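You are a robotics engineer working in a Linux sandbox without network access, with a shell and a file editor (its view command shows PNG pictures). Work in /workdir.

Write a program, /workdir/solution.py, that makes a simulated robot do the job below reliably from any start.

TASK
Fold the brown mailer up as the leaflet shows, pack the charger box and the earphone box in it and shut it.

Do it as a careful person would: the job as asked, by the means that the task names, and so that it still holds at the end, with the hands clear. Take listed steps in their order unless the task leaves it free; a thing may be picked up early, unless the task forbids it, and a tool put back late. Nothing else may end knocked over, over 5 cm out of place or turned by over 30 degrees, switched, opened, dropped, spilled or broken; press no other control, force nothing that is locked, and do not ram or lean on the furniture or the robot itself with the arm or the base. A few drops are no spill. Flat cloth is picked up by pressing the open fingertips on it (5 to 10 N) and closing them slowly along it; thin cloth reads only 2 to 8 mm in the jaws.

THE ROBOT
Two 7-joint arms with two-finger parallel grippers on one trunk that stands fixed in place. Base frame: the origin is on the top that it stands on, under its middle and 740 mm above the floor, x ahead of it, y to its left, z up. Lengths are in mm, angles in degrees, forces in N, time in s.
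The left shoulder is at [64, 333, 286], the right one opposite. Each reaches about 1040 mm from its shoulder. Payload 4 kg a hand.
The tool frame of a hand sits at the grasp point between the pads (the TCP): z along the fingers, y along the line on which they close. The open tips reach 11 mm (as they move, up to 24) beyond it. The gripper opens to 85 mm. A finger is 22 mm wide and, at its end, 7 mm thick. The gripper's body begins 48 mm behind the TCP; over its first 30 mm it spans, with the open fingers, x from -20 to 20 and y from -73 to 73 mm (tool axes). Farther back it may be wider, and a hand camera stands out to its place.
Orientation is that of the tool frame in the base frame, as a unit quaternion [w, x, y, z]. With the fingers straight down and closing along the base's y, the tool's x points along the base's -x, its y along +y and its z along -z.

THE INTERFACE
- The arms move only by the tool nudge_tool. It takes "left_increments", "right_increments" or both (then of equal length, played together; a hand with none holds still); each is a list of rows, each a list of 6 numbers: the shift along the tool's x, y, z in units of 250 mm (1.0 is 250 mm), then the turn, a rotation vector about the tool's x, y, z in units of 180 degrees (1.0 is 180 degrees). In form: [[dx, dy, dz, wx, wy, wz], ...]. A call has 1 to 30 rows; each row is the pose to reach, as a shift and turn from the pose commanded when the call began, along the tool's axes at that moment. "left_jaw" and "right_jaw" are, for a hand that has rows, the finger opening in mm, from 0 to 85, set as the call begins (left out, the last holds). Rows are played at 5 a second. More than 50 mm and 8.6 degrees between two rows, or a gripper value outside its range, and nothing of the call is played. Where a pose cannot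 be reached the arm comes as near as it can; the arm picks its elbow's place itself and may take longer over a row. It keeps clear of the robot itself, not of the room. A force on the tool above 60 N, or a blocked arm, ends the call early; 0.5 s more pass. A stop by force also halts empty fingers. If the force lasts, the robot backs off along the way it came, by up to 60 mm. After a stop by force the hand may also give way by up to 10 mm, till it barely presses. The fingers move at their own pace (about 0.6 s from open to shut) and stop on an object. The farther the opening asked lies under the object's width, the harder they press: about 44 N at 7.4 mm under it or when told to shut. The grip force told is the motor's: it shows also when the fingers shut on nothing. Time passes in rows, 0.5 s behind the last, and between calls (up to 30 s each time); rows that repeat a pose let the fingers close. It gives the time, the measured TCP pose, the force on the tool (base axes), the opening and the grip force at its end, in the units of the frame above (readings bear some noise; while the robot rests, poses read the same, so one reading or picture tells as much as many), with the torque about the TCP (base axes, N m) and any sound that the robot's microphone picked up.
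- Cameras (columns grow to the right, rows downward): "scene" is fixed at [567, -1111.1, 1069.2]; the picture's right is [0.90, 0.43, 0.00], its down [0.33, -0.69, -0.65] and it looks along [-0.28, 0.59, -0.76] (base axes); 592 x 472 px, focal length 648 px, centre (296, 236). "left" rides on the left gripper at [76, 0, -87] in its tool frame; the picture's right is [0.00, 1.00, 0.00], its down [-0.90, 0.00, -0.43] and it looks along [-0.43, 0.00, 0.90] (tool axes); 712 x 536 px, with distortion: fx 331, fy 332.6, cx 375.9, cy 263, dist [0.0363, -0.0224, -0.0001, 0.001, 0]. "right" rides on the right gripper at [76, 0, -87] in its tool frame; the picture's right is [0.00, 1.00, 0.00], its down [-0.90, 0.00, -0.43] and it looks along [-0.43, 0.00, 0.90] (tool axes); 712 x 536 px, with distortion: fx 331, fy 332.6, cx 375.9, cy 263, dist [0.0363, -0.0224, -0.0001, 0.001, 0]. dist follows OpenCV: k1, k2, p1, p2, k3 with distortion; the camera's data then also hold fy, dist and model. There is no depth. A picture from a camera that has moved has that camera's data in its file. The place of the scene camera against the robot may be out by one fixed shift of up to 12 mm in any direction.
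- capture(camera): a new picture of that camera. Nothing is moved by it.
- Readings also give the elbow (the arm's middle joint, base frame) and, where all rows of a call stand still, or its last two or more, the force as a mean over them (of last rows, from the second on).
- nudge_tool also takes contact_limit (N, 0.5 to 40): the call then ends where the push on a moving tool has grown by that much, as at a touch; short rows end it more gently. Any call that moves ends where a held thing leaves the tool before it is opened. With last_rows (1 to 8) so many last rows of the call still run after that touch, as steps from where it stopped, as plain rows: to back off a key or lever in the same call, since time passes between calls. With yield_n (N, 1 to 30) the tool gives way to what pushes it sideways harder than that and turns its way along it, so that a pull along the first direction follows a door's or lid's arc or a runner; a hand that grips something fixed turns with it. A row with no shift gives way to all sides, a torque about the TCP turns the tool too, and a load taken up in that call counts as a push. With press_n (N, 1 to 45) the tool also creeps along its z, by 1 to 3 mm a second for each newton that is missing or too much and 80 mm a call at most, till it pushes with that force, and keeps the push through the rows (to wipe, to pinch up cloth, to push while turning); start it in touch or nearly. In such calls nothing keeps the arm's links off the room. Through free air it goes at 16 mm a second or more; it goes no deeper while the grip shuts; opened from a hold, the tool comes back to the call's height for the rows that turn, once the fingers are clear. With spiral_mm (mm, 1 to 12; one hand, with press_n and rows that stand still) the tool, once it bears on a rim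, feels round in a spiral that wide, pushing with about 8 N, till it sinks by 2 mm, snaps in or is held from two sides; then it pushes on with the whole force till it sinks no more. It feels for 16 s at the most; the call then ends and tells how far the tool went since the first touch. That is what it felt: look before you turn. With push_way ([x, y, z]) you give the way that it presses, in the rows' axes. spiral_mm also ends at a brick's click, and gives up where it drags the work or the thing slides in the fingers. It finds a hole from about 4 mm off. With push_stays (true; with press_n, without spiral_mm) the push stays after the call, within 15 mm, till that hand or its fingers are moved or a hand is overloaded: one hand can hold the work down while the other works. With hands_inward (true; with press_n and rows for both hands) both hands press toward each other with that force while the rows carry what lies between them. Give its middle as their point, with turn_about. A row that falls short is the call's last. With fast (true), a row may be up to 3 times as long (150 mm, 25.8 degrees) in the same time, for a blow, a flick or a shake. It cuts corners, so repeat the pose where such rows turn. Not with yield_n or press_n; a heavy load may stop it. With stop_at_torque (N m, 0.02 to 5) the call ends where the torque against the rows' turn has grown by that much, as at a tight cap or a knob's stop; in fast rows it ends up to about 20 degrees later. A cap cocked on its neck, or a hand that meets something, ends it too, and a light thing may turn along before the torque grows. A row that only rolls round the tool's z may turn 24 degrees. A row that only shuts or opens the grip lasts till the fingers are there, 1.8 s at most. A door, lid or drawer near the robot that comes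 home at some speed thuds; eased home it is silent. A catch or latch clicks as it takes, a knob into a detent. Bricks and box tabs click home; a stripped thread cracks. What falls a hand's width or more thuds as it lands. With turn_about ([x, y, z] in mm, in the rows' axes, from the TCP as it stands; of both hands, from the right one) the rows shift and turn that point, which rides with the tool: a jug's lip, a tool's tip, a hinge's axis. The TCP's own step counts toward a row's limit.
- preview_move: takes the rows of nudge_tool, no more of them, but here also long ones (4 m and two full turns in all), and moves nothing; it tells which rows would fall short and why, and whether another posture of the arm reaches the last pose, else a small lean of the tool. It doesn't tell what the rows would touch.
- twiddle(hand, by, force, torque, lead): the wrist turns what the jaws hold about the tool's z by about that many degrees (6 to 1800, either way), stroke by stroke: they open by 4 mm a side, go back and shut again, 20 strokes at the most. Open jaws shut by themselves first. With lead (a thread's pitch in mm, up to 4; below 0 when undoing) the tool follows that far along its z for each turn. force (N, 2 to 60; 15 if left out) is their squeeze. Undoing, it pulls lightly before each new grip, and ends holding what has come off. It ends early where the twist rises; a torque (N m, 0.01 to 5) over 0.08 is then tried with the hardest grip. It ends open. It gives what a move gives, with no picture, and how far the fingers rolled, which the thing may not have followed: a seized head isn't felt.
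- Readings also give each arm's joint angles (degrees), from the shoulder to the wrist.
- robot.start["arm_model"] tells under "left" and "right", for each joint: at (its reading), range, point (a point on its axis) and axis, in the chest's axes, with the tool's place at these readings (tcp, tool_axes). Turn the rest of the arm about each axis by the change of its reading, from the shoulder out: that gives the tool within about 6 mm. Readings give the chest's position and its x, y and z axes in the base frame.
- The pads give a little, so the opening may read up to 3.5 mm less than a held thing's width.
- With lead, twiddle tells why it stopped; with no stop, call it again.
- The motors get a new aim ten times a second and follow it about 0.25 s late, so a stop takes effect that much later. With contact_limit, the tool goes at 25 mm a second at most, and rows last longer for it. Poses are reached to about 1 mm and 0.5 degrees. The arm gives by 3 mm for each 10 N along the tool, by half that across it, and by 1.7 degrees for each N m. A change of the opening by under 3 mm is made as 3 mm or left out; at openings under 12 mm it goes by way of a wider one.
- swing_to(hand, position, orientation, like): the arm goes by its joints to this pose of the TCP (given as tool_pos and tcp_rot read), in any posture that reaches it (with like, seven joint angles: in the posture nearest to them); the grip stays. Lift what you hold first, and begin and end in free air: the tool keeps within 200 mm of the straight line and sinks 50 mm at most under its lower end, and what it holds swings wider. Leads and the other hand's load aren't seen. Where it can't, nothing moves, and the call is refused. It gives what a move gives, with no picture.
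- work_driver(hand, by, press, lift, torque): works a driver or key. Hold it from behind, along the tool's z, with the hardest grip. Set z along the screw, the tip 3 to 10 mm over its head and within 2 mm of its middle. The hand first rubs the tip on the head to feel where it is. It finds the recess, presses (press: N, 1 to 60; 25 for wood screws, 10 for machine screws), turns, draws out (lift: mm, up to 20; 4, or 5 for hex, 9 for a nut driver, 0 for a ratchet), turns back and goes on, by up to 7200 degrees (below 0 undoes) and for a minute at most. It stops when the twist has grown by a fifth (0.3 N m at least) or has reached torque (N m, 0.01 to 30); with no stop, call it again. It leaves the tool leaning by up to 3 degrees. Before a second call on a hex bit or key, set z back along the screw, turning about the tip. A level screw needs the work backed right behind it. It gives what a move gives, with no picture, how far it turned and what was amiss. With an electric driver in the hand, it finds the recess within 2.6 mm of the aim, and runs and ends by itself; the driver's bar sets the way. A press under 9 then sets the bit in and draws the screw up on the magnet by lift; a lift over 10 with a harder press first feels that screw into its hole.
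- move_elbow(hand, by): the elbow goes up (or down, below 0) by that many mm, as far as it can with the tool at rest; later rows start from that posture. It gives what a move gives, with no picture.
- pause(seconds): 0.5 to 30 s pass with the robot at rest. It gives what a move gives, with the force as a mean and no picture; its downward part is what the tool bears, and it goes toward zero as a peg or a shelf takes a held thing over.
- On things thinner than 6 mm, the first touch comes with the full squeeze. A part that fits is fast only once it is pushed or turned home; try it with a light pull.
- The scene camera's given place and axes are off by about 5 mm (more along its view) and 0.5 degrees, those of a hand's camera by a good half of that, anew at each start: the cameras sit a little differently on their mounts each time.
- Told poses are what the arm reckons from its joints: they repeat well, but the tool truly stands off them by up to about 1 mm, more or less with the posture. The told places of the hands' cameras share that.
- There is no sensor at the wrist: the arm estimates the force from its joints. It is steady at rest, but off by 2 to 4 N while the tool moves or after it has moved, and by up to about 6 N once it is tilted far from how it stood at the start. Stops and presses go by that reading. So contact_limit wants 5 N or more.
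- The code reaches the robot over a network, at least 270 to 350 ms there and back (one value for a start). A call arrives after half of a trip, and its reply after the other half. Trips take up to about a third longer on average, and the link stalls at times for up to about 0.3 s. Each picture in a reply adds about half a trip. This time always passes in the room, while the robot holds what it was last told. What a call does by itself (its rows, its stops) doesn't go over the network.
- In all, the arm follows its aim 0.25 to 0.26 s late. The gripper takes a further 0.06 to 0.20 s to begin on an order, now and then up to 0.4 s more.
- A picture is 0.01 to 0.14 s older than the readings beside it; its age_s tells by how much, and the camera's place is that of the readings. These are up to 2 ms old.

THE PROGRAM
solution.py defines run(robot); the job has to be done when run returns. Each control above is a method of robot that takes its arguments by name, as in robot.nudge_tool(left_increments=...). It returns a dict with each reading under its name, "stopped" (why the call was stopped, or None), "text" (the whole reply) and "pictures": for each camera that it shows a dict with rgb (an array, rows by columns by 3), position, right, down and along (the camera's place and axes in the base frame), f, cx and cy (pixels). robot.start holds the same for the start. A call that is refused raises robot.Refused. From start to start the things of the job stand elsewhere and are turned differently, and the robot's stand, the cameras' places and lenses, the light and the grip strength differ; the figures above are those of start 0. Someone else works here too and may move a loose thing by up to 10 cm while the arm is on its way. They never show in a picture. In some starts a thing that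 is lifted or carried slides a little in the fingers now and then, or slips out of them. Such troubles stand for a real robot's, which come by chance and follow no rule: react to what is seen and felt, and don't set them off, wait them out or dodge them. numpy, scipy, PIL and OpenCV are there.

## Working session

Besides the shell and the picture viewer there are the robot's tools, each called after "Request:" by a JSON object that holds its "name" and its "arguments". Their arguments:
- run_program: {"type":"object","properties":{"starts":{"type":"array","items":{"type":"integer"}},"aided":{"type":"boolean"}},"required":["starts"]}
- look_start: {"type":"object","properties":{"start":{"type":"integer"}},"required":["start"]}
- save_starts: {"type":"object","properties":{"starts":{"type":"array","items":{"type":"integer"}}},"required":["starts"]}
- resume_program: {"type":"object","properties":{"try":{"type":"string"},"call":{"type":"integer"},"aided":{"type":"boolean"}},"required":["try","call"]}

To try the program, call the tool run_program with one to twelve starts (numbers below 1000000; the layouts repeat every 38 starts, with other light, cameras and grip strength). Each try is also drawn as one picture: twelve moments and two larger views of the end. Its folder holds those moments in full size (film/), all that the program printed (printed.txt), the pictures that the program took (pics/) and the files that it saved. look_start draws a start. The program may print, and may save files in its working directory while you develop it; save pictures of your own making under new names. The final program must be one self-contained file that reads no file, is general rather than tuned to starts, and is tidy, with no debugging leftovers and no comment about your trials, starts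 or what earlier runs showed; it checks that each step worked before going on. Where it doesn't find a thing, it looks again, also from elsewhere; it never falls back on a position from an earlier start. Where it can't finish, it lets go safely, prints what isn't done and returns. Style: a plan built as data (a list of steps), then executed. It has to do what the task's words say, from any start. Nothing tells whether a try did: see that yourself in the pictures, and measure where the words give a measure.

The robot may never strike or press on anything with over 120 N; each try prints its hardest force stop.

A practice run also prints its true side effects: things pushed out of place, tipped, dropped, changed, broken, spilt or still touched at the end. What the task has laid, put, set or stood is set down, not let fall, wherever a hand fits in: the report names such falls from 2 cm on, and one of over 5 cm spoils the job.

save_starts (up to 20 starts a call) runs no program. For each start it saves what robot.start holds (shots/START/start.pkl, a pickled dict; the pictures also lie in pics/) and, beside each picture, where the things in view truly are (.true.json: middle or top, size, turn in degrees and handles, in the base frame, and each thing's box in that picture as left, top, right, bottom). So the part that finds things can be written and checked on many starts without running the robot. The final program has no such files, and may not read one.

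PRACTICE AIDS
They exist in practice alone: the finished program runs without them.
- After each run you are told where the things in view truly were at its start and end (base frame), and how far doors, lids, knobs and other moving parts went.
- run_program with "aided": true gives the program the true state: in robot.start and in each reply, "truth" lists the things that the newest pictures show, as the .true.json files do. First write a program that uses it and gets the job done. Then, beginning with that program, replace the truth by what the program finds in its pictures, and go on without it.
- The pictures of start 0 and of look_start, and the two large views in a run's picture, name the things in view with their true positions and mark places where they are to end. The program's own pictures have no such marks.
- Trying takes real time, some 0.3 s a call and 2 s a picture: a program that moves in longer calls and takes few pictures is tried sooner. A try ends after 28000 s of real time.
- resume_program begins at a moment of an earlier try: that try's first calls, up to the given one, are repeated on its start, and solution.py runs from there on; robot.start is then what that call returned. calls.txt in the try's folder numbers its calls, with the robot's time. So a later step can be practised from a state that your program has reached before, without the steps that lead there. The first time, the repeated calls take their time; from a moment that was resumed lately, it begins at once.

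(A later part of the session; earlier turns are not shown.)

```bash
cd /workdir; ls; wc -l src/*.py dev/*.py
```

```text
__pycache__
dev
pics
runs
shots
solution.py
src
start0
  325 src/p1_robot.py
  136 src/p2_world.py
  274 src/p3_steps.py
  234 src/p4_planner.py
  138 src/p6_job.py
   33 dev/a0.py
   25 dev/a1.py
   13 dev/a2.py
   10 dev/a3.py
   18 dev/e1.py
   28 dev/e2.py
   29 dev/e3.py
   31 dev/e4.py
   17 dev/e5.py
   15 dev/e6.py
   19 dev/e7.py
   25 dev/fake.py
   18 dev/lay.py
   31 dev/lay2.py
   60 dev/lib0.py
   41 dev/log.py
   15 dev/vis0.py
 1535 total
```

```bash
cd /workdir; cat src/p1_robot.py src/p2_world.py
```

```text
"""Fold the brown mailer, pack the charger box and the earphone box, and shut it.

Lengths are in mm and angles in degrees.  A hand's pose is seven numbers: the place of the
closed fingertips (x, y, z), the heading of the tool's x axis, the lean of the tool's body
away from the vertical (toward x, toward y) and the opening of the jaws.
"""
import itertools
from dataclasses import dataclass, field

import cv2
import numpy as np
from scipy.optimize import least_squares
from scipy.sparse import coo_matrix
from scipy.sparse.csgraph import dijkstra
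from scipy.spatial import ConvexHull
from scipy.spatial.transform import Rotation

# ---------------------------------------------------------------- geometry

X, Y, Z, YAW, LEAN_X, LEAN_Y, JAW = range(7)
UP = np.array([0.0, 0.0, 1.0])


def sin(angle):
    return np.sin(np.radians(angle))


def cos(angle):
    return np.cos(np.radians(angle))


def heading(x, y):
    return np.degrees(np.arctan2(y, x))


def wrap(angle):
    return (angle + 180.0) % 360.0 - 180.0


def norm(vectors):
    return np.sqrt(np.einsum("...i,...i", vectors, vectors))


def stack(*parts):
    return np.stack(np.broadcast_arrays(*parts), -1).astype(float)


def turned(xy, angle):
    c, s = cos(angle), sin(angle)
    return stack(c * xy[..., 0] - s * xy[..., 1], s * xy[..., 0] + c * xy[..., 1])


def to_base(place, points):
    """Points given in the frame of a place on the table (x, y, heading), in the base frame."""
    xy = turned(points, place[..., 2]) + place[..., :2]
    return stack(xy[..., 0], xy[..., 1], points[..., 2])


def to_local(place, points):
    xy = turned(points[..., :2] - place[..., :2], -place[..., 2])
    return stack(xy[..., 0], xy[..., 1], points[..., 2])


def pose(x, y, z, yaw, lean=0.0, toward=0.0, jaw=0.0):
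    return stack(x, y, z, yaw, lean * cos(toward), lean * sin(toward), jaw)


def placed(place, poses):
    """Hand poses given in the frame of a place, in the base frame."""
    tip = to_base(place, poses[..., :3])
    lean = turned(poses[..., LEAN_X:JAW], place[..., 2])
    return stack(tip[..., 0], tip[..., 1], tip[..., 2], poses[..., YAW] + place[..., 2],
                 lean[..., 0], lean[..., 1], poses[..., JAW])


def shifted(poses, x=0.0, y=0.0, z=0.0):
    return poses + np.array([x, y, z, 0, 0, 0, 0])


def with_jaw(poses, jaw):
    poses = poses.copy()
    poses[..., JAW] = jaw
    return poses


def hand_axes(poses):
    """The tool's x axis, its side and its way from the fingertips to the wrist, as rows."""
    lean = np.hypot(poses[..., LEAN_X], poses[..., LEAN_Y])
    toward = heading(poses[..., LEAN_X], poses[..., LEAN_Y])
    up = stack(sin(lean) * cos(toward), sin(lean) * sin(toward), cos(lean))
    ahead = stack(cos(toward) * cos(lean), sin(toward) * cos(lean), -sin(lean))
    aside = stack(-sin(toward), cos(toward), 0.0)
    c, s = cos(poses[..., YAW] - toward)[..., None], sin(poses[..., YAW] - toward)[..., None]
    return np.stack([c * ahead + s * aside, c * aside - s * ahead, up], -2)


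def tool_frame(hand_pose):
    """The TCP and the rotation matrix of the tool frame."""
    x, side, up = hand_axes(hand_pose)
    return hand_pose[:3] + TIP * up, np.stack([x, -side, -up], 1)


def pose_of(tcp, quaternion, jaw):
    matrix = Rotation.from_quat(np.roll(quaternion, -1)).as_matrix()
    up = -matrix[:, 2]
    lean, toward = np.degrees(np.arccos(min(up[2], 1.0))), heading(up[0], up[1])
    unturned = hand_axes(pose(0, 0, 0, 0, lean, toward))
    yaw = heading(matrix[:, 0] @ unturned[0], matrix[:, 0] @ unturned[1])
    return pose(*(np.asarray(tcp) - TIP * up), yaw, lean, toward, jaw)


def box_gap(points, low, high):
    """Signed distance from points to an axis-aligned box."""
    out = np.maximum(low - points, points - high)
    return norm(np.maximum(out, 0.0)) + np.minimum(out.max(-1), 0.0)


def rod_gap(points, start, end):
    along = end - start
    share = np.clip((points - start) @ along / (along @ along), 0.0, 1.0)
    return norm(points - start - share[..., None] * along)


# ---------------------------------------------------------------- the robot's body

HANDS = ("left", "right")
OTHER = {"left": "right", "right": "left"}
SIGN = {"left": 1.0, "right": -1.0}
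SHOULDER = {hand: np.array([60.0, 330.0 * SIGN[hand], 286.0]) for hand in HANDS}
UPPER_ARM, FOREARM, HAND_LENGTH = 421.0, 314.0, 335.0
TIP = 24.0                                  # from the TCP to the closed fingertips

# Balls that cover a hand: x, side, height, radius, sideways shift for each mm of opening.
HAND_BALLS = np.array(
    [(0, s * y, h, r, s * k) for s in (1, -1) for y, h, r, k in (
        (1, 13, 13, 0.53), (4, 34, 14, 0.5), (22, 60, 18, 0.3), (41, 86, 20, 0.1),
        (22, 108, 24, 0.05))]
    + [(80, 0, 122, 23, 0), (52, 0, 140, 18, 0), (58, 22, 175, 25, 0), (58, -22, 175, 25, 0),
       (-42, 0, 124, 22, 0), (0, 0, 148, 42, 0), (0, 0, 192, 42, 0), (0, 0, 238, 42, 0),
       (0, 0, 286, 45, 0), (0, 0, 335, 50, 0)], float)
FOREARM_SHARES = np.array([0.25, 0.5, 0.75, 1.0])
UPPER_ARM_SHARES = np.array([0.2, 0.4, 0.6, 0.8])
RADII = np.r_[HAND_BALLS[:, 3], 46, 46, 48, 58, 50, 50, 50, 50]
IN_HAND = len(HAND_BALLS)
ELBOW = IN_HAND + len(FOREARM_SHARES) - 1

# Rods that cover what stands still: start, end, radius.
STAND = [(np.array(a, float), np.array(b, float), r) for a, b, r in (
    ((60, 330, 0), (60, 330, 290), 52), ((60, -330, 0), (60, -330, 290), 52),
    ((0, 0, 0), (0, 0, 50), 48), ((-70, 0, 95), (42, 0, 95), 32),
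    ((-10, 0, 90), (-125, 0, 620), 24), ((-90, 0, 680), (-60, 0, 690), 80))]


def hand_balls(poses, axes=None):
    axes = hand_axes(poses) if axes is None else axes
    spread = HAND_BALLS[:, 1] + HAND_BALLS[:, 4] * poses[..., JAW, None]
    return poses[..., None, :3] + stack(HAND_BALLS[:, 0], spread, HAND_BALLS[:, 2]) @ axes


def posture(hand, poses):
    """With the elbow up: the arm's balls, its room to the joints' limits, its last joint."""
    axes = hand_axes(poses)
    up = axes[..., 2, :]
    wrist = poses[..., :3] + HAND_LENGTH * up
    span = wrist - SHOULDER[hand]
    length = norm(span)
    way = heading(span[..., 0], span[..., 1])
    out = np.hypot(span[..., 0], span[..., 1])
    bend = (UPPER_ARM ** 2 + length ** 2 - FOREARM ** 2) / (2 * UPPER_ARM * length)
    rise = heading(out, span[..., 2]) + np.degrees(np.arccos(np.clip(bend, -1, 1)))
    elbow = SHOULDER[hand] + UPPER_ARM * stack(cos(rise) * cos(way), cos(rise) * sin(way),
                                               sin(rise))
    forearm = (wrist - elbow) / norm(wrist - elbow)[..., None]
    across = stack(-sin(way), cos(way), 0.0)
    tilt = -(up * forearm).sum(-1)
    joint6 = np.degrees(np.arccos(np.clip(tilt, -1, 1)))
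    joint5 = heading(-(up * np.cross(across, forearm)).sum(-1), -(up * across).sum(-1))
    joint7 = heading((axes[..., 0, :] * forearm).sum(-1), (axes[..., 1, :] * forearm).sum(-1))
    room = np.min([length - 250, 728 - length, out - 110, 2 * (114 - joint6), 3 * (joint6 - 6),
                   115 - np.abs(joint5), 1.5 * (170 - np.abs(joint7))], 0)
    balls = np.concatenate([
        hand_balls(poses, axes),
        wrist[..., None, :] + FOREARM_SHARES[:, None] * (elbow - wrist)[..., None, :],
        elbow[..., None, :] + UPPER_ARM_SHARES[:, None] * (SHOULDER[hand] - elbow)[..., None, :]],
        -2)
    return balls, room, joint7


def stand_gap(balls):
    """The gap from an arm's hand and forearm to the arms' bases and the mast."""
    moving = slice(0, IN_HAND + len(FOREARM_SHARES))
    return np.min([(rod_gap(balls[..., moving, :], a, b) - RADII[moving]).min(-1) - r
                   for a, b, r in STAND], 0)


def mutual_gap(one, other):
    square = ((one ** 2).sum(-1)[..., :, None] + (other ** 2).sum(-1)[..., None, :]
              - 2 * one @ np.swapaxes(other, -1, -2))
    gaps = np.sqrt(np.maximum(square, 0.0))
    return (gaps - RADII[:one.shape[-2], None] - RADII[:other.shape[-2]]).min((-1, -2))


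def way_from_base(hand, poses):
    wrist = poses[..., :3] + HAND_LENGTH * hand_axes(poses)[..., 2, :] - SHOULDER[hand]
    return heading(wrist[..., 0], wrist[..., 1])


def unwound(hand, hand_pose, twist=None):
    """The same pose, its heading counted so that the wrist's dead angle is never crossed."""
    hand_pose = hand_pose.copy()
    twist = posture(hand, hand_pose)[2] if twist is None else twist
    near = way_from_base(hand, hand_pose) - twist
    hand_pose[YAW] = near + wrap(hand_pose[YAW] - near)
    return hand_pose


def steps_between(start, end, step, turn):
    change = end - start
    return int(np.ceil(max(norm(change[:3]) / step, norm(change[LEAN_X:JAW]) / turn,
                           norm(change[YAW:JAW]) / turn, 1e-6)))


def dense(keys, step=45.0, turn=8.0):
    """Poses along straight lines through the keys, without the first key."""
    path = []
    for start, end in zip(keys, keys[1:]):
        count = steps_between(start, end, step, turn)
        path += [start + (end - start) * (k + 1) / count for k in range(count)]


class Halt(Exception):
    """The step at hand can't go on."""


class Arms:
    """Plays hand poses on the robot and keeps track of what each hand was last told."""

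    def __init__(self, robot):
        self.robot = robot
        self.reading = robot.start
        self.told = {hand: self.measured(hand) for hand in HANDS}
        for hand in HANDS:
            self.told[hand][JAW] = min(self.told[hand][JAW], 85.0)
        self.sounds = []

    def measured(self, hand):
        found = pose_of(self.reading[hand + "_tool_pos"], self.reading[hand + "_tcp_rot"],
                        self.gap(hand))
        return unwound(hand, found, SIGN[hand] * self.reading[hand + "_joint angles"][6])

    def gap(self, hand):
        return self.reading[hand + "_finger_gap"]

    def force(self, hand):
        return np.array(self.reading[hand + "_contact_force"])

    def lag(self, hand):
        """How far the fingertips are kept from where they were told to be."""
        return (self.told[hand] - self.measured(hand))[:3]

    def settle(self, hand):
        """In free air, count from where the hand truly is."""
        self.told[hand][:JAW] = self.measured(hand)[:JAW]

    def take(self, reply):
        self.reading = reply
        if reply.get("sound"):
            self.sounds.append(str(reply["sound"]))

    def rows(self, hand, path):
        tcp, matrix = tool_frame(self.told[hand])
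        frames = [tool_frame(p) for p in path]
        return [np.r_[(p - tcp) @ matrix / 250,
                      Rotation.from_matrix(matrix.T @ m).as_rotvec() / np.pi].tolist()
                for p, m in frames]

    def play(self, paths, **options):
        """Play dense paths, one a hand.  Returns why they were stopped, or None."""
        count = max(len(path) for path in paths.values())
        paths = {hand: path[np.minimum(np.arange(count), len(path) - 1)]
                 for hand, path in paths.items()}
        start = 0
        while start < count:
            end = min(start + 30, count)
            for hand, path in paths.items():
                same = ((path[start:end, JAW] == path[start, JAW])
                        & (np.abs(path[start:end, YAW] - path[start, YAW]) < 140))
                end = start + (len(same) if same.all() else int(same.argmin()))
            call = dict(options)
            for hand, path in paths.items():
                call[hand + "_increments"] = self.rows(hand, path[start:end])
                if path[start, JAW] != self.told[hand][JAW]:
                    call[hand + "_jaw"] = float(path[start, JAW])
            self.take(self.robot.nudge_tool(**call))
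            for hand, path in paths.items():
                self.told[hand] = path[end - 1].copy()
                if self.reading["stopped"] or f"{hand} hand out of reach" in self.reading["text"]:
                    self.settle(hand)
            if self.reading["stopped"]:
                return self.reading["stopped"]
            start = end
        return None

    def path(self, hand, keys, step=45.0, turn=8.0):
        """A dense path from the hand's pose through the keys; the jaws change at once."""
        path, last = [], self.told[hand]
        for key in np.reshape(keys, (-1, 7)):
            key = unwound(hand, key)
            path.append(with_jaw(dense([last, key], step, turn), key[JAW]))
            last = key
        return np.concatenate(path)

    def move(self, hand, keys, step=45.0, turn=8.0, **options):
        return self.play({hand: self.path(hand, keys, step, turn)}, **options)

    def push(self, hand, keys, way, force, **options):
        """Go through the keys while pushing that way with that force."""
        way = tool_frame(self.told[hand])[1].T @ way
        stopped = self.move(hand, keys, press_n=force, push_way=way.tolist(), **options)
        self.settle(hand)
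        return stopped

    def wait(self, seconds):
        self.take(self.robot.pause(seconds=seconds))


# ---------------------------------------------------------------- the things
# The mailer's own frame: u to the right, v toward the lid, from the middle of its floor.

@dataclass
class Panel:
    parent: str
    hinge: np.ndarray       # a point of its crease on the flat blank
    outward: float          # heading from the crease to its free end
    outline: np.ndarray

    def __post_init__(self):
        self.hinge = np.array([*self.hinge, CARD / 2])
        self.outline = np.array([(u, v, CARD / 2) for u, v in self.outline], float)
        self.sides = ConvexHull(self.outline[:, :2]).equations

    def gap(self, points):
        """Distance from points, given on the flat blank, to the panel."""
        aside = (points[..., :2] @ self.sides[:, :2].T + self.sides[:, 2]).max(-1)
        return np.hypot(np.maximum(aside, 0), points[..., 2] - CARD / 2) - CARD / 2


def mirrored(half):
    return half + [(-u, v) for u, v in reversed(half)]


def blank():
    """The panels of the flat blank, parents first."""
    panels = {
        "floor": Panel("", (0, 0), 0, mirrored([(98.3, -56.5), (98.3, 56.5)])),
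        "front wall": Panel("floor", (0, -56.5), -90, mirrored(
            [(0, -109), (7, -112), (10, -119), (95, -119), (95, -56.5)])),
        "back wall": Panel("floor", (0, 56.5), 90, mirrored([(95, 56.5), (95, 119.4)])),
        "lid": Panel("back wall", (0, 119.4), 90, mirrored([(86.9, 119.4), (86.9, 228.9)])),
        "flap": Panel("lid", (0, 228.9), 90, mirrored(
            [(84, 228.9), (84, 268), (79, 280), (67, 285)]))}
    ear = [(95, 59), (145, 59), (145, 102), (123, 117), (95, 117)]
    for side, s in SIDES.items():
        def add(name, parent, hinge, outline):
            panels[f"{side} {name}"] = Panel(parent, (s * hinge, 0), 90 - 90 * s,
                                             [(s * u, v) for u, v in outline])
        add("front ear", "front wall", 95, [(u, -v) for u, v in ear])
        add("back ear", "back wall", 95, ear)
        add("wing", "lid", 86.9, [(86.9, 121), (100, 124.4), (117, 136.4), (132, 154.4),
                                  (143, 171.4), (143, 203), (86.9, 222)])
        add("outer wall", "floor", 98.3, [(98.3, -57), (161.3, -57), (161.3, 57), (98.3, 57)])
        add("wall top", f"{side} outer wall", 161.3,
            [(161.3, -54), (168.2, -54), (168.2, 54), (161.3, 54)])
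        add("inner wall", f"{side} wall top", 168.2,
            [(168.2, -53), (230, -51), (230, 51), (168.2, 53)])
    return panels


CARD = 3.0
SIDES = {"left": -1, "right": 1}
PANELS = blank()
FLAT = {name: 0.0 for name in PANELS}
BOXES = {"charger box": np.array([98.0, 52.0, 20.0]), "earphone box": np.array([78.0, 50.0, 18.0])}
TABLE = np.array([700.0, 375.0])            # half sizes; the wall runs along its +y edge
LEAFLET = np.array([210.0, 96.5, 265.0])    # half sizes and height; it faces -y
LEAFLET_RAKE = 26.8                         # its board leans back by this much


def panel_frames(folds):
    """For each panel, the rotation and shift that take it from the flat blank to its place."""
    frames = {"": (np.eye(3), np.zeros(3))}
    for name, panel in PANELS.items():
        axis = np.array([sin(panel.outward), -cos(panel.outward), 0.0])
        turn = cv2.Rodrigues(axis * np.radians(folds[name]))[0]
        matrix, shift = frames[panel.parent]
        frames[name] = matrix @ turn, matrix @ (panel.hinge - turn @ panel.hinge) + shift
    return frames


def outlines(folds):
    frames = panel_frames(folds)
    return {name: panel.outline @ frames[name][0].T + frames[name][1]
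            for name, panel in PANELS.items()}


def card_gap(balls, folds, names=PANELS):
    """The gap from each ball, given in the mailer's frame, to those panels."""
    frames = panel_frames(folds)
    return np.min([PANELS[name].gap((balls - frames[name][1]) @ frames[name][0])
                   for name in names], 0) - RADII[:balls.shape[-2]]


def card_points(folds):
    """Points all round the panels' edges."""
    points = []
    for outline in outlines(folds).values():
        for a, b in zip(outline, np.roll(outline, -1, 0)):
            points += list(np.linspace(a, b, int(norm(b - a) // 35) + 1, endpoint=False))
    return thinned(np.array(points), 18)


def thinned(points, spacing):
    return points[np.unique(np.round(points / spacing), axis=0, return_index=True)[1]]


@dataclass
class Scene:
    """Where things stand; each place is x, y and a heading."""
    table: np.ndarray = None
    leaflet: np.ndarray = None
    mailer: np.ndarray = None
    folds: dict = field(default_factory=FLAT.copy)
    boxes: dict = field(default_factory=dict)       # those that lie on the table
    packed: list = field(default_factory=list)

    def room_gap(self, points):
        """Distance from points to the wall and the leaflet."""
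        gap = TABLE[1] - to_local(self.table, points)[..., 1]
        if self.leaflet is None:
            return gap
        p = to_local(self.leaflet, points)
        board = p[..., 2] * sin(LEAFLET_RAKE) - (p[..., 1] + LEAFLET[1]) * cos(LEAFLET_RAKE)
        return np.minimum(gap, np.maximum(board, box_gap(p, -LEAFLET, LEAFLET)))

    def box_gap(self, points, name):
        half = BOXES[name] * [0.5, 0.5, 1.0]
        return box_gap(to_local(self.boxes[name], points), -half, half)

    def inset(self, points):
        """How far points lie within the table's edges."""
        return (TABLE - np.abs(to_local(self.table, points)[..., :2])).min(-1)

    def reach(self, hand, poses):
        """For poses of a hand: its arm's balls, the room that it has, its last joint."""
        balls, room, twist = posture(hand, poses)
        near = room > -15
        some = balls[near]
        room[near] = np.min([room[near], stand_gap(some) - 8,
                             (self.room_gap(some) - RADII).min(-1) - 8], 0)
        return balls, room, twist
```

```bash
cd /workdir; cat src/p3_steps.py
```

```text
# ---------------------------------------------------------------- the steps of the job
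# All poses here are in the mailer's frame.  One hand works, the other holds the card down.

@dataclass
class Stroke:
    keys: np.ndarray
    step: float = 12.0      # mm a row
    dwell: float = 0.0      # seconds to stay at its end
    bears: float = 0.0      # the force with which it bears on an edge of the card
    toward: float = 0.0     # the heading of that force

    def __post_init__(self):
        self.keys = np.reshape(self.keys, (-1, 7))


@dataclass
class Fold:
    """A step that folds panels: the ways to work it, and where the card may be held."""
    name: str
    ways: list              # each a list of strokes that begins and ends in free air
    holds: np.ndarray
    sets: dict              # the angles at which it leaves its panels
    passes: list = ()       # angles on the way, of which the holding hand keeps clear
    spare: list = ()        # panels of which the working hand keeps clear
    leaned_on: list = ()    # panels that may touch the holding hand

    def prepare(self, before):
        """Work out which ways go with which holds, given the folds made before."""
        self.before, self.after = before, {**before, **self.sets}
        paths = [dense(np.concatenate([s.keys for s in way]), 25, 15) for way in self.ways]
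        self.samples = np.array([path[spread_out(path, 6)] for path in paths])
        holding = hand_balls(self.holds)
        coming = hand_balls(np.array([drawn_back(self.holds, by) for by in range(0, 81, 16)]))
        clear = np.min(
            [holding_gap(coming, self.holds, before, PANELS).min(0)]
            + [holding_gap(holding, self.holds, {**before, **angles}, set(PANELS) - {*self.leaned_on})
               for angles in (self.sets, *self.passes)], 0)
        self.fits = np.array([mutual_gap(hand_balls(path)[:, None], holding).min(0)
                              for path in paths]) - ARMS_APART
        if self.spare:
            self.fits = np.minimum(self.fits, [
                [5 * card_gap(hand_balls(path), before, self.spare).min() + 30] for path in paths])
        aside = np.array([off_line(way, self.holds) for way in self.ways])
        self.fits = np.minimum(self.fits, np.minimum(5 * clear + 5, 4 * (36 - aside)))
        ways, holds = self.fits.max(1) > 0, self.fits.max(0) > 0
        self.ways = [way for way, good in zip(self.ways, ways) if good]
        self.samples, self.holds = self.samples[ways], self.holds[holds]
        self.fits = self.fits[ways][:, holds]
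        self.awkward = 0.05 * (2 * norm(self.samples[..., LEAN_X:JAW]).min(-1)[:, None]
                               + norm(self.holds[:, LEAN_X:JAW]) + aside[ways][:, holds])

    def rooms(self, scene, places):
        return best_ways(scene, self, places)[:, 0]


ARMS_APART = 14.0
HOLD_FORCE, HOLD_OPENING = 34.0, 44.0
GRIP_HEIGHT, GRIP_OPENING = 32.0, 34.0
WALL_BEND, WALL_DWELL = 154.0, 12.0     # a wall bent over this far springs back to upright


def spread_out(path, count):
    """Indices of a few poses that stand for a whole path."""
    marks = hand_balls(path)[:, [0, -1]].reshape(len(path), -1)
    chosen = [int(path[:, Z].argmin())]
    while len(chosen) < count:
        chosen.append(int(norm(marks[:, None] - marks[chosen]).min(1).argmax()))
    return sorted(chosen)


def pinches(holds):
    return holds[..., Z] > GRIP_HEIGHT / 2


def holding_gap(balls, holds, folds, names):
    """The gap from a holding hand to the raised panels, but for the one that it pinches."""
    raised = [name for name, outline in outlines(folds).items()
              if name in names and outline[:, 2].max() > 8]
    return np.min([card_gap(balls, folds, [name]).min(-1)
                   + 99 * (pinches(holds) & (name == "front wall")) for name in raised]
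                  + [np.full(balls.shape[:-2], 99.0)], 0)


def off_line(way, holds):
    """How far pressing holds lie beside the line on which this way bears on the card."""
    for stroke in way:
        if stroke.bears:
            aside = turned(holds - stroke.keys[0], -stroke.toward)[:, 1]
            return np.where(pinches(holds), 20.0, np.abs(aside))
    return np.zeros(len(holds))


def drawn_back(poses, by):
    """The same poses, drawn back along the tool."""
    poses = poses.copy()
    poses[..., :3] += by * hand_axes(poses)[..., 2, :]
    return poses


def holds_at(spots, leans=None):
    """Poses that set both parted fingertips on the card, with the hand leaning all ways."""
    leans = leans or [(lean, toward) for lean in (0, 16, 30)
                      for toward in range(0, 360 if lean else 180, 30)]
    return np.array([pose(u, v, 8 * sin(lean) - 1, toward + yaw, lean, toward, HOLD_OPENING)
                     for u, v in spots for lean, toward in leans for yaw in (0, 180)])


def grips_on(name, spots, leans):
    """Poses that pinch the upright front wall or flap, leaning along it."""
    v = PANELS[name].hinge[1]
    return np.array([pose(u, v, GRIP_HEIGHT, yaw, lean, 0, GRIP_OPENING) for u in spots
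                     for lean in leans for yaw in (0, 180)])


def holds_in_tray(s):
    """Holds at one end of the tray: on its floor, or by its front wall."""
    return np.r_[holds_at([(s * 30, -5), (s * 60, -5)]),
                 grips_on("front wall", (s * 25, s * 52), s * np.array([-10, 0, 12, 24, 36]))]


def pressing(hand, hold, depth):
    """The pose to ask for so that the arm, giving way by that depth, bears straight down."""
    outward = hold[:2] - SHOULDER[hand][:2]
    return shifted(hold, *(-0.3 * depth * outward / norm(outward)), -depth)


@dataclass
class Blade:
    """The shut fingers set across a crease; they touch the card with their inner edge."""
    origin: tuple           # a point of the crease
    outward: float
    camera_out: bool
    along: float            # lean along the crease

    def at(self, out, z, lean=0.0):
        """The pose with that edge so far out from the crease, the hand leaning outward."""
        tilt = turned(stack(lean, self.along), self.outward)
        key = stack(0, 0, 0, self.outward + (0 if self.camera_out else 180),
                    tilt[..., 0], tilt[..., 1], 0)
        across = hand_axes(key)[..., 0, :] * (1 if self.camera_out else -1)
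        edge = to_base(np.array([*self.origin, self.outward]), stack(out, 0, z))
        tip = edge + 11 * across + UP * 7 * abs(sin(self.along))
        return key * np.ones(tip.shape[:-1] + (1,)) + np.pad(tip, [(0, 0)] * (tip.ndim - 1) + [(0, 4)])

    def on(self, angle, radius, lean=0.0):
        """The pose with that edge on the underside of a panel folded to that angle."""
        return self.at(*underside(angle, radius), lean)


def underside(angle, radius):
    return (radius * cos(angle) + CARD / 2 * sin(angle),
            radius * sin(angle) + CARD / 2 * (1 - cos(angle)))


def blades(origins, outward, alongs=(-20, 0, 20)):
    return [Blade(origin, outward, camera_out, along) for origin in origins
            for camera_out in (True, False) for along in alongs]


def pick_up(blade, length, angle, force):
    """Strokes that lift a flat panel by friction, let it sink back and get the fingers under."""
    turn = np.r_[0, 0, 0, 0, 1, 2, 4, np.arange(7, angle + 1, 3.5)]
    clear = length + 10
    return [Stroke([blade.at(clear, 45), blade.at(clear, 10)], 30),
            Stroke([blade.at(clear, -1), blade.at(length, -1)], 4),
            Stroke(shifted(blade.on(turn, length), z=-1), bears=force, toward=blade.outward + 180),
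            Stroke([blade.at(clear, 16), blade.at(clear, 2), blade.at(length - 3, 2)], 10)]


def crease(blade, length, force, most, dwell, lean):
    """Fold a flat panel over to that angle and let it spring back."""
    rising, over = np.arange(20, 91, 10), np.linspace(90, most, 10)
    out, z = underside(rising, length)
    back = np.linspace(most, 80, 6)
    leaning = lambda angle: lean * np.clip((angle - 80) / 50, 0, 1)
    return pick_up(blade, length, 38.5, force) + [
        Stroke(np.r_[blade.at(out - 2, z - 14), blade.on(over, length - 13, leaning(over))],
               12, dwell),
        Stroke(np.r_[blade.on(back, length - 13, leaning(back)),
                     [blade.at(length, length - 13), blade.at(length, length + 30)]], 18)]


def crease_step(name, length, force, spots, most, dwell, rest, held):
    panel = PANELS[name]
    origins = [panel.hinge[:2] + spot for spot in np.array(spots, float)]
    ways = [crease(blade, length, force, most, dwell, lean)
            for blade in blades(origins, panel.outward) for lean in (0, 18)[:1 + (most > 120)]]
    return Fold(name, ways, holds_at(held), {name: rest}, [{name: 120}, {name: most}])


def flap_step():
    return crease_step("flap", 56, 13, [(-35, 0), (0, 0), (35, 0)], 118, 0, 60,
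                       [(u, 145) for u in (-30, 0, 30)])


def wing_step(side):
    s = SIDES[side]
    return crease_step(f"{side} wing", 56, 10, [(0, 187)], 169, 4, 100,
                       [(-s * u, v) for u, v in ((15, 160), (15, 180), (35, 170))])


def front_step():
    step = crease_step("front wall", 62.5, 14, [(-32, 0), (32, 0)], WALL_BEND, WALL_DWELL, 90,
                       [(u, 25) for u in (-30, 0, 30)])
    step.sets.update({f"{side} front ear": -20 for side in SIDES})
    return step


def back_step():
    """Raise the lid, slide down to the back wall and fold that over.

    The lid meets the holding hand on the way, which sets it leaning back.
    """
    ways = []
    for blade in [Blade((0, 56.5), 90, True, along) for along in (-20, 0, 20)]:
        turn = np.linspace(0, 1, 9)
        wall, lid = 68 * turn, 98 * turn
        out, z = 63 * cos(wall) + 109.5 * cos(lid), 63 * sin(wall) + 109.5 * sin(lid)
        over = np.linspace(90, WALL_BEND, 8)
        ways.append([
            Stroke([blade.at(235, 60, 30), blade.at(215, 14, 30)], 30),
            Stroke(np.r_[blade.at(out - 2, np.maximum(z - 18, 14), 30),
                         [blade.at(8, 85, 30), blade.on(88, 44, 34)]], 18),
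            Stroke(blade.on(over, 44, 34), 8, WALL_DWELL),
            Stroke(np.r_[blade.on(over[::-1], 44, 34),
                         [blade.at(50, 25, 34), blade.at(170, 25, 30), blade.at(190, 60, 30)]], 14)])
    holds = holds_at([(u, -14) for u in (-20, 0, 20)], [(14, -90), (15, -105), (15, -75)])
    sets = {"back wall": 90, "lid": -35, **{f"{side} back ear": -20 for side in SIDES}}
    return Fold("back wall", ways, holds, sets, leaned_on=["lid", "flap", "left wing", "right wing"])


def ear_step(side, end):
    """Push an ear round its upright crease."""
    s, e = SIDES[side], (1 if end == "back" else -1)
    turn = np.r_[np.arange(-60, 160, 20), 164]
    push = stack(-s * sin(turn), -e * cos(turn), 0)
    spot = stack(s * (95 + 34 * cos(turn)), e * (56.5 - 34 * sin(turn)), 27)
    finger = np.array([(x, y, h) for x in (-11, 11) for y, h in
                       ((7, 0), (-7, 0), (13, 6), (-13, 6), (13, 30), (-13, 30))], float)
    out, along = 90 - 90 * s, -90 * e
    swing = np.interp(turn, (30, 164), (out, out + wrap(along - out)))
    leans = [(0, 0), (18, out), (18, 90), (18, -90), (20, swing), (28, swing)]
    ways = []
    for yaw, (lean, toward) in itertools.product(range(0, 360, 45), leans):
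        arc = pose(0 * turn, 0, 0, yaw, lean, toward)
        width = (finger @ hand_axes(arc) * push[:, None]).sum(-1).max(-1) + CARD / 2
        arc[:, :3] = spot - push * width[:, None]
        away = shifted(arc[6], s * 8)
        ways.append([Stroke([drawn_back(arc[0], 65), arc[0]], 30), Stroke(arc, 12, 2),
                     Stroke([*arc[:6:-1], away, drawn_back(away, 65)], 20)])
    name = f"{side} {end} ear"
    return Fold(name, ways, holds_in_tray(-s), {name: 90},
                spare=["lid", "flap", f"{side} wing"])


def side_step(side):
    """Lift a side, curl it over the ears and push it down inside till its tabs click."""
    s = SIDES[side]
    outer = np.array([2, 8, 18, 30, 45, 62, 78, 86, 89, 90])
    inner = np.array([20, 35, 48, 60, 70, 74, 74, 78, 84, 92])
    top, end = outer + inner / 2, outer + inner
    out, z = underside(end, np.interp(end, (89, 90, 180), (62, 48, 42)))
    out = out + 63 * cos(outer) + 6.9 * cos(top) - 66.4 - 2 * (end < 90)
    z = z + 63 * sin(outer) + 6.9 * sin(top) - 14 * (end < 90)
    ways = []
    for blade in blades([(s * 164.7, 0)], 90 - 90 * s, (-16 * s, -8 * s, 0)):
        inside = lambda u, height: blade.at(u - 22 - 164.7, height, -4)
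        ways.append(pick_up(blade, 65.3, 49, 8) + [
            Stroke([*blade.at(out, z), inside(70, 42), inside(76, 24), inside(93, 17)], 9, 0.5),
            Stroke([inside(74, 18), inside(70, 100)], 25)])
    names = [f"{side} {part}" for part in ("outer wall", "wall top", "inner wall")]
    return Fold(f"{side} side", ways, holds_in_tray(-s), dict.fromkeys(names, 90))
```

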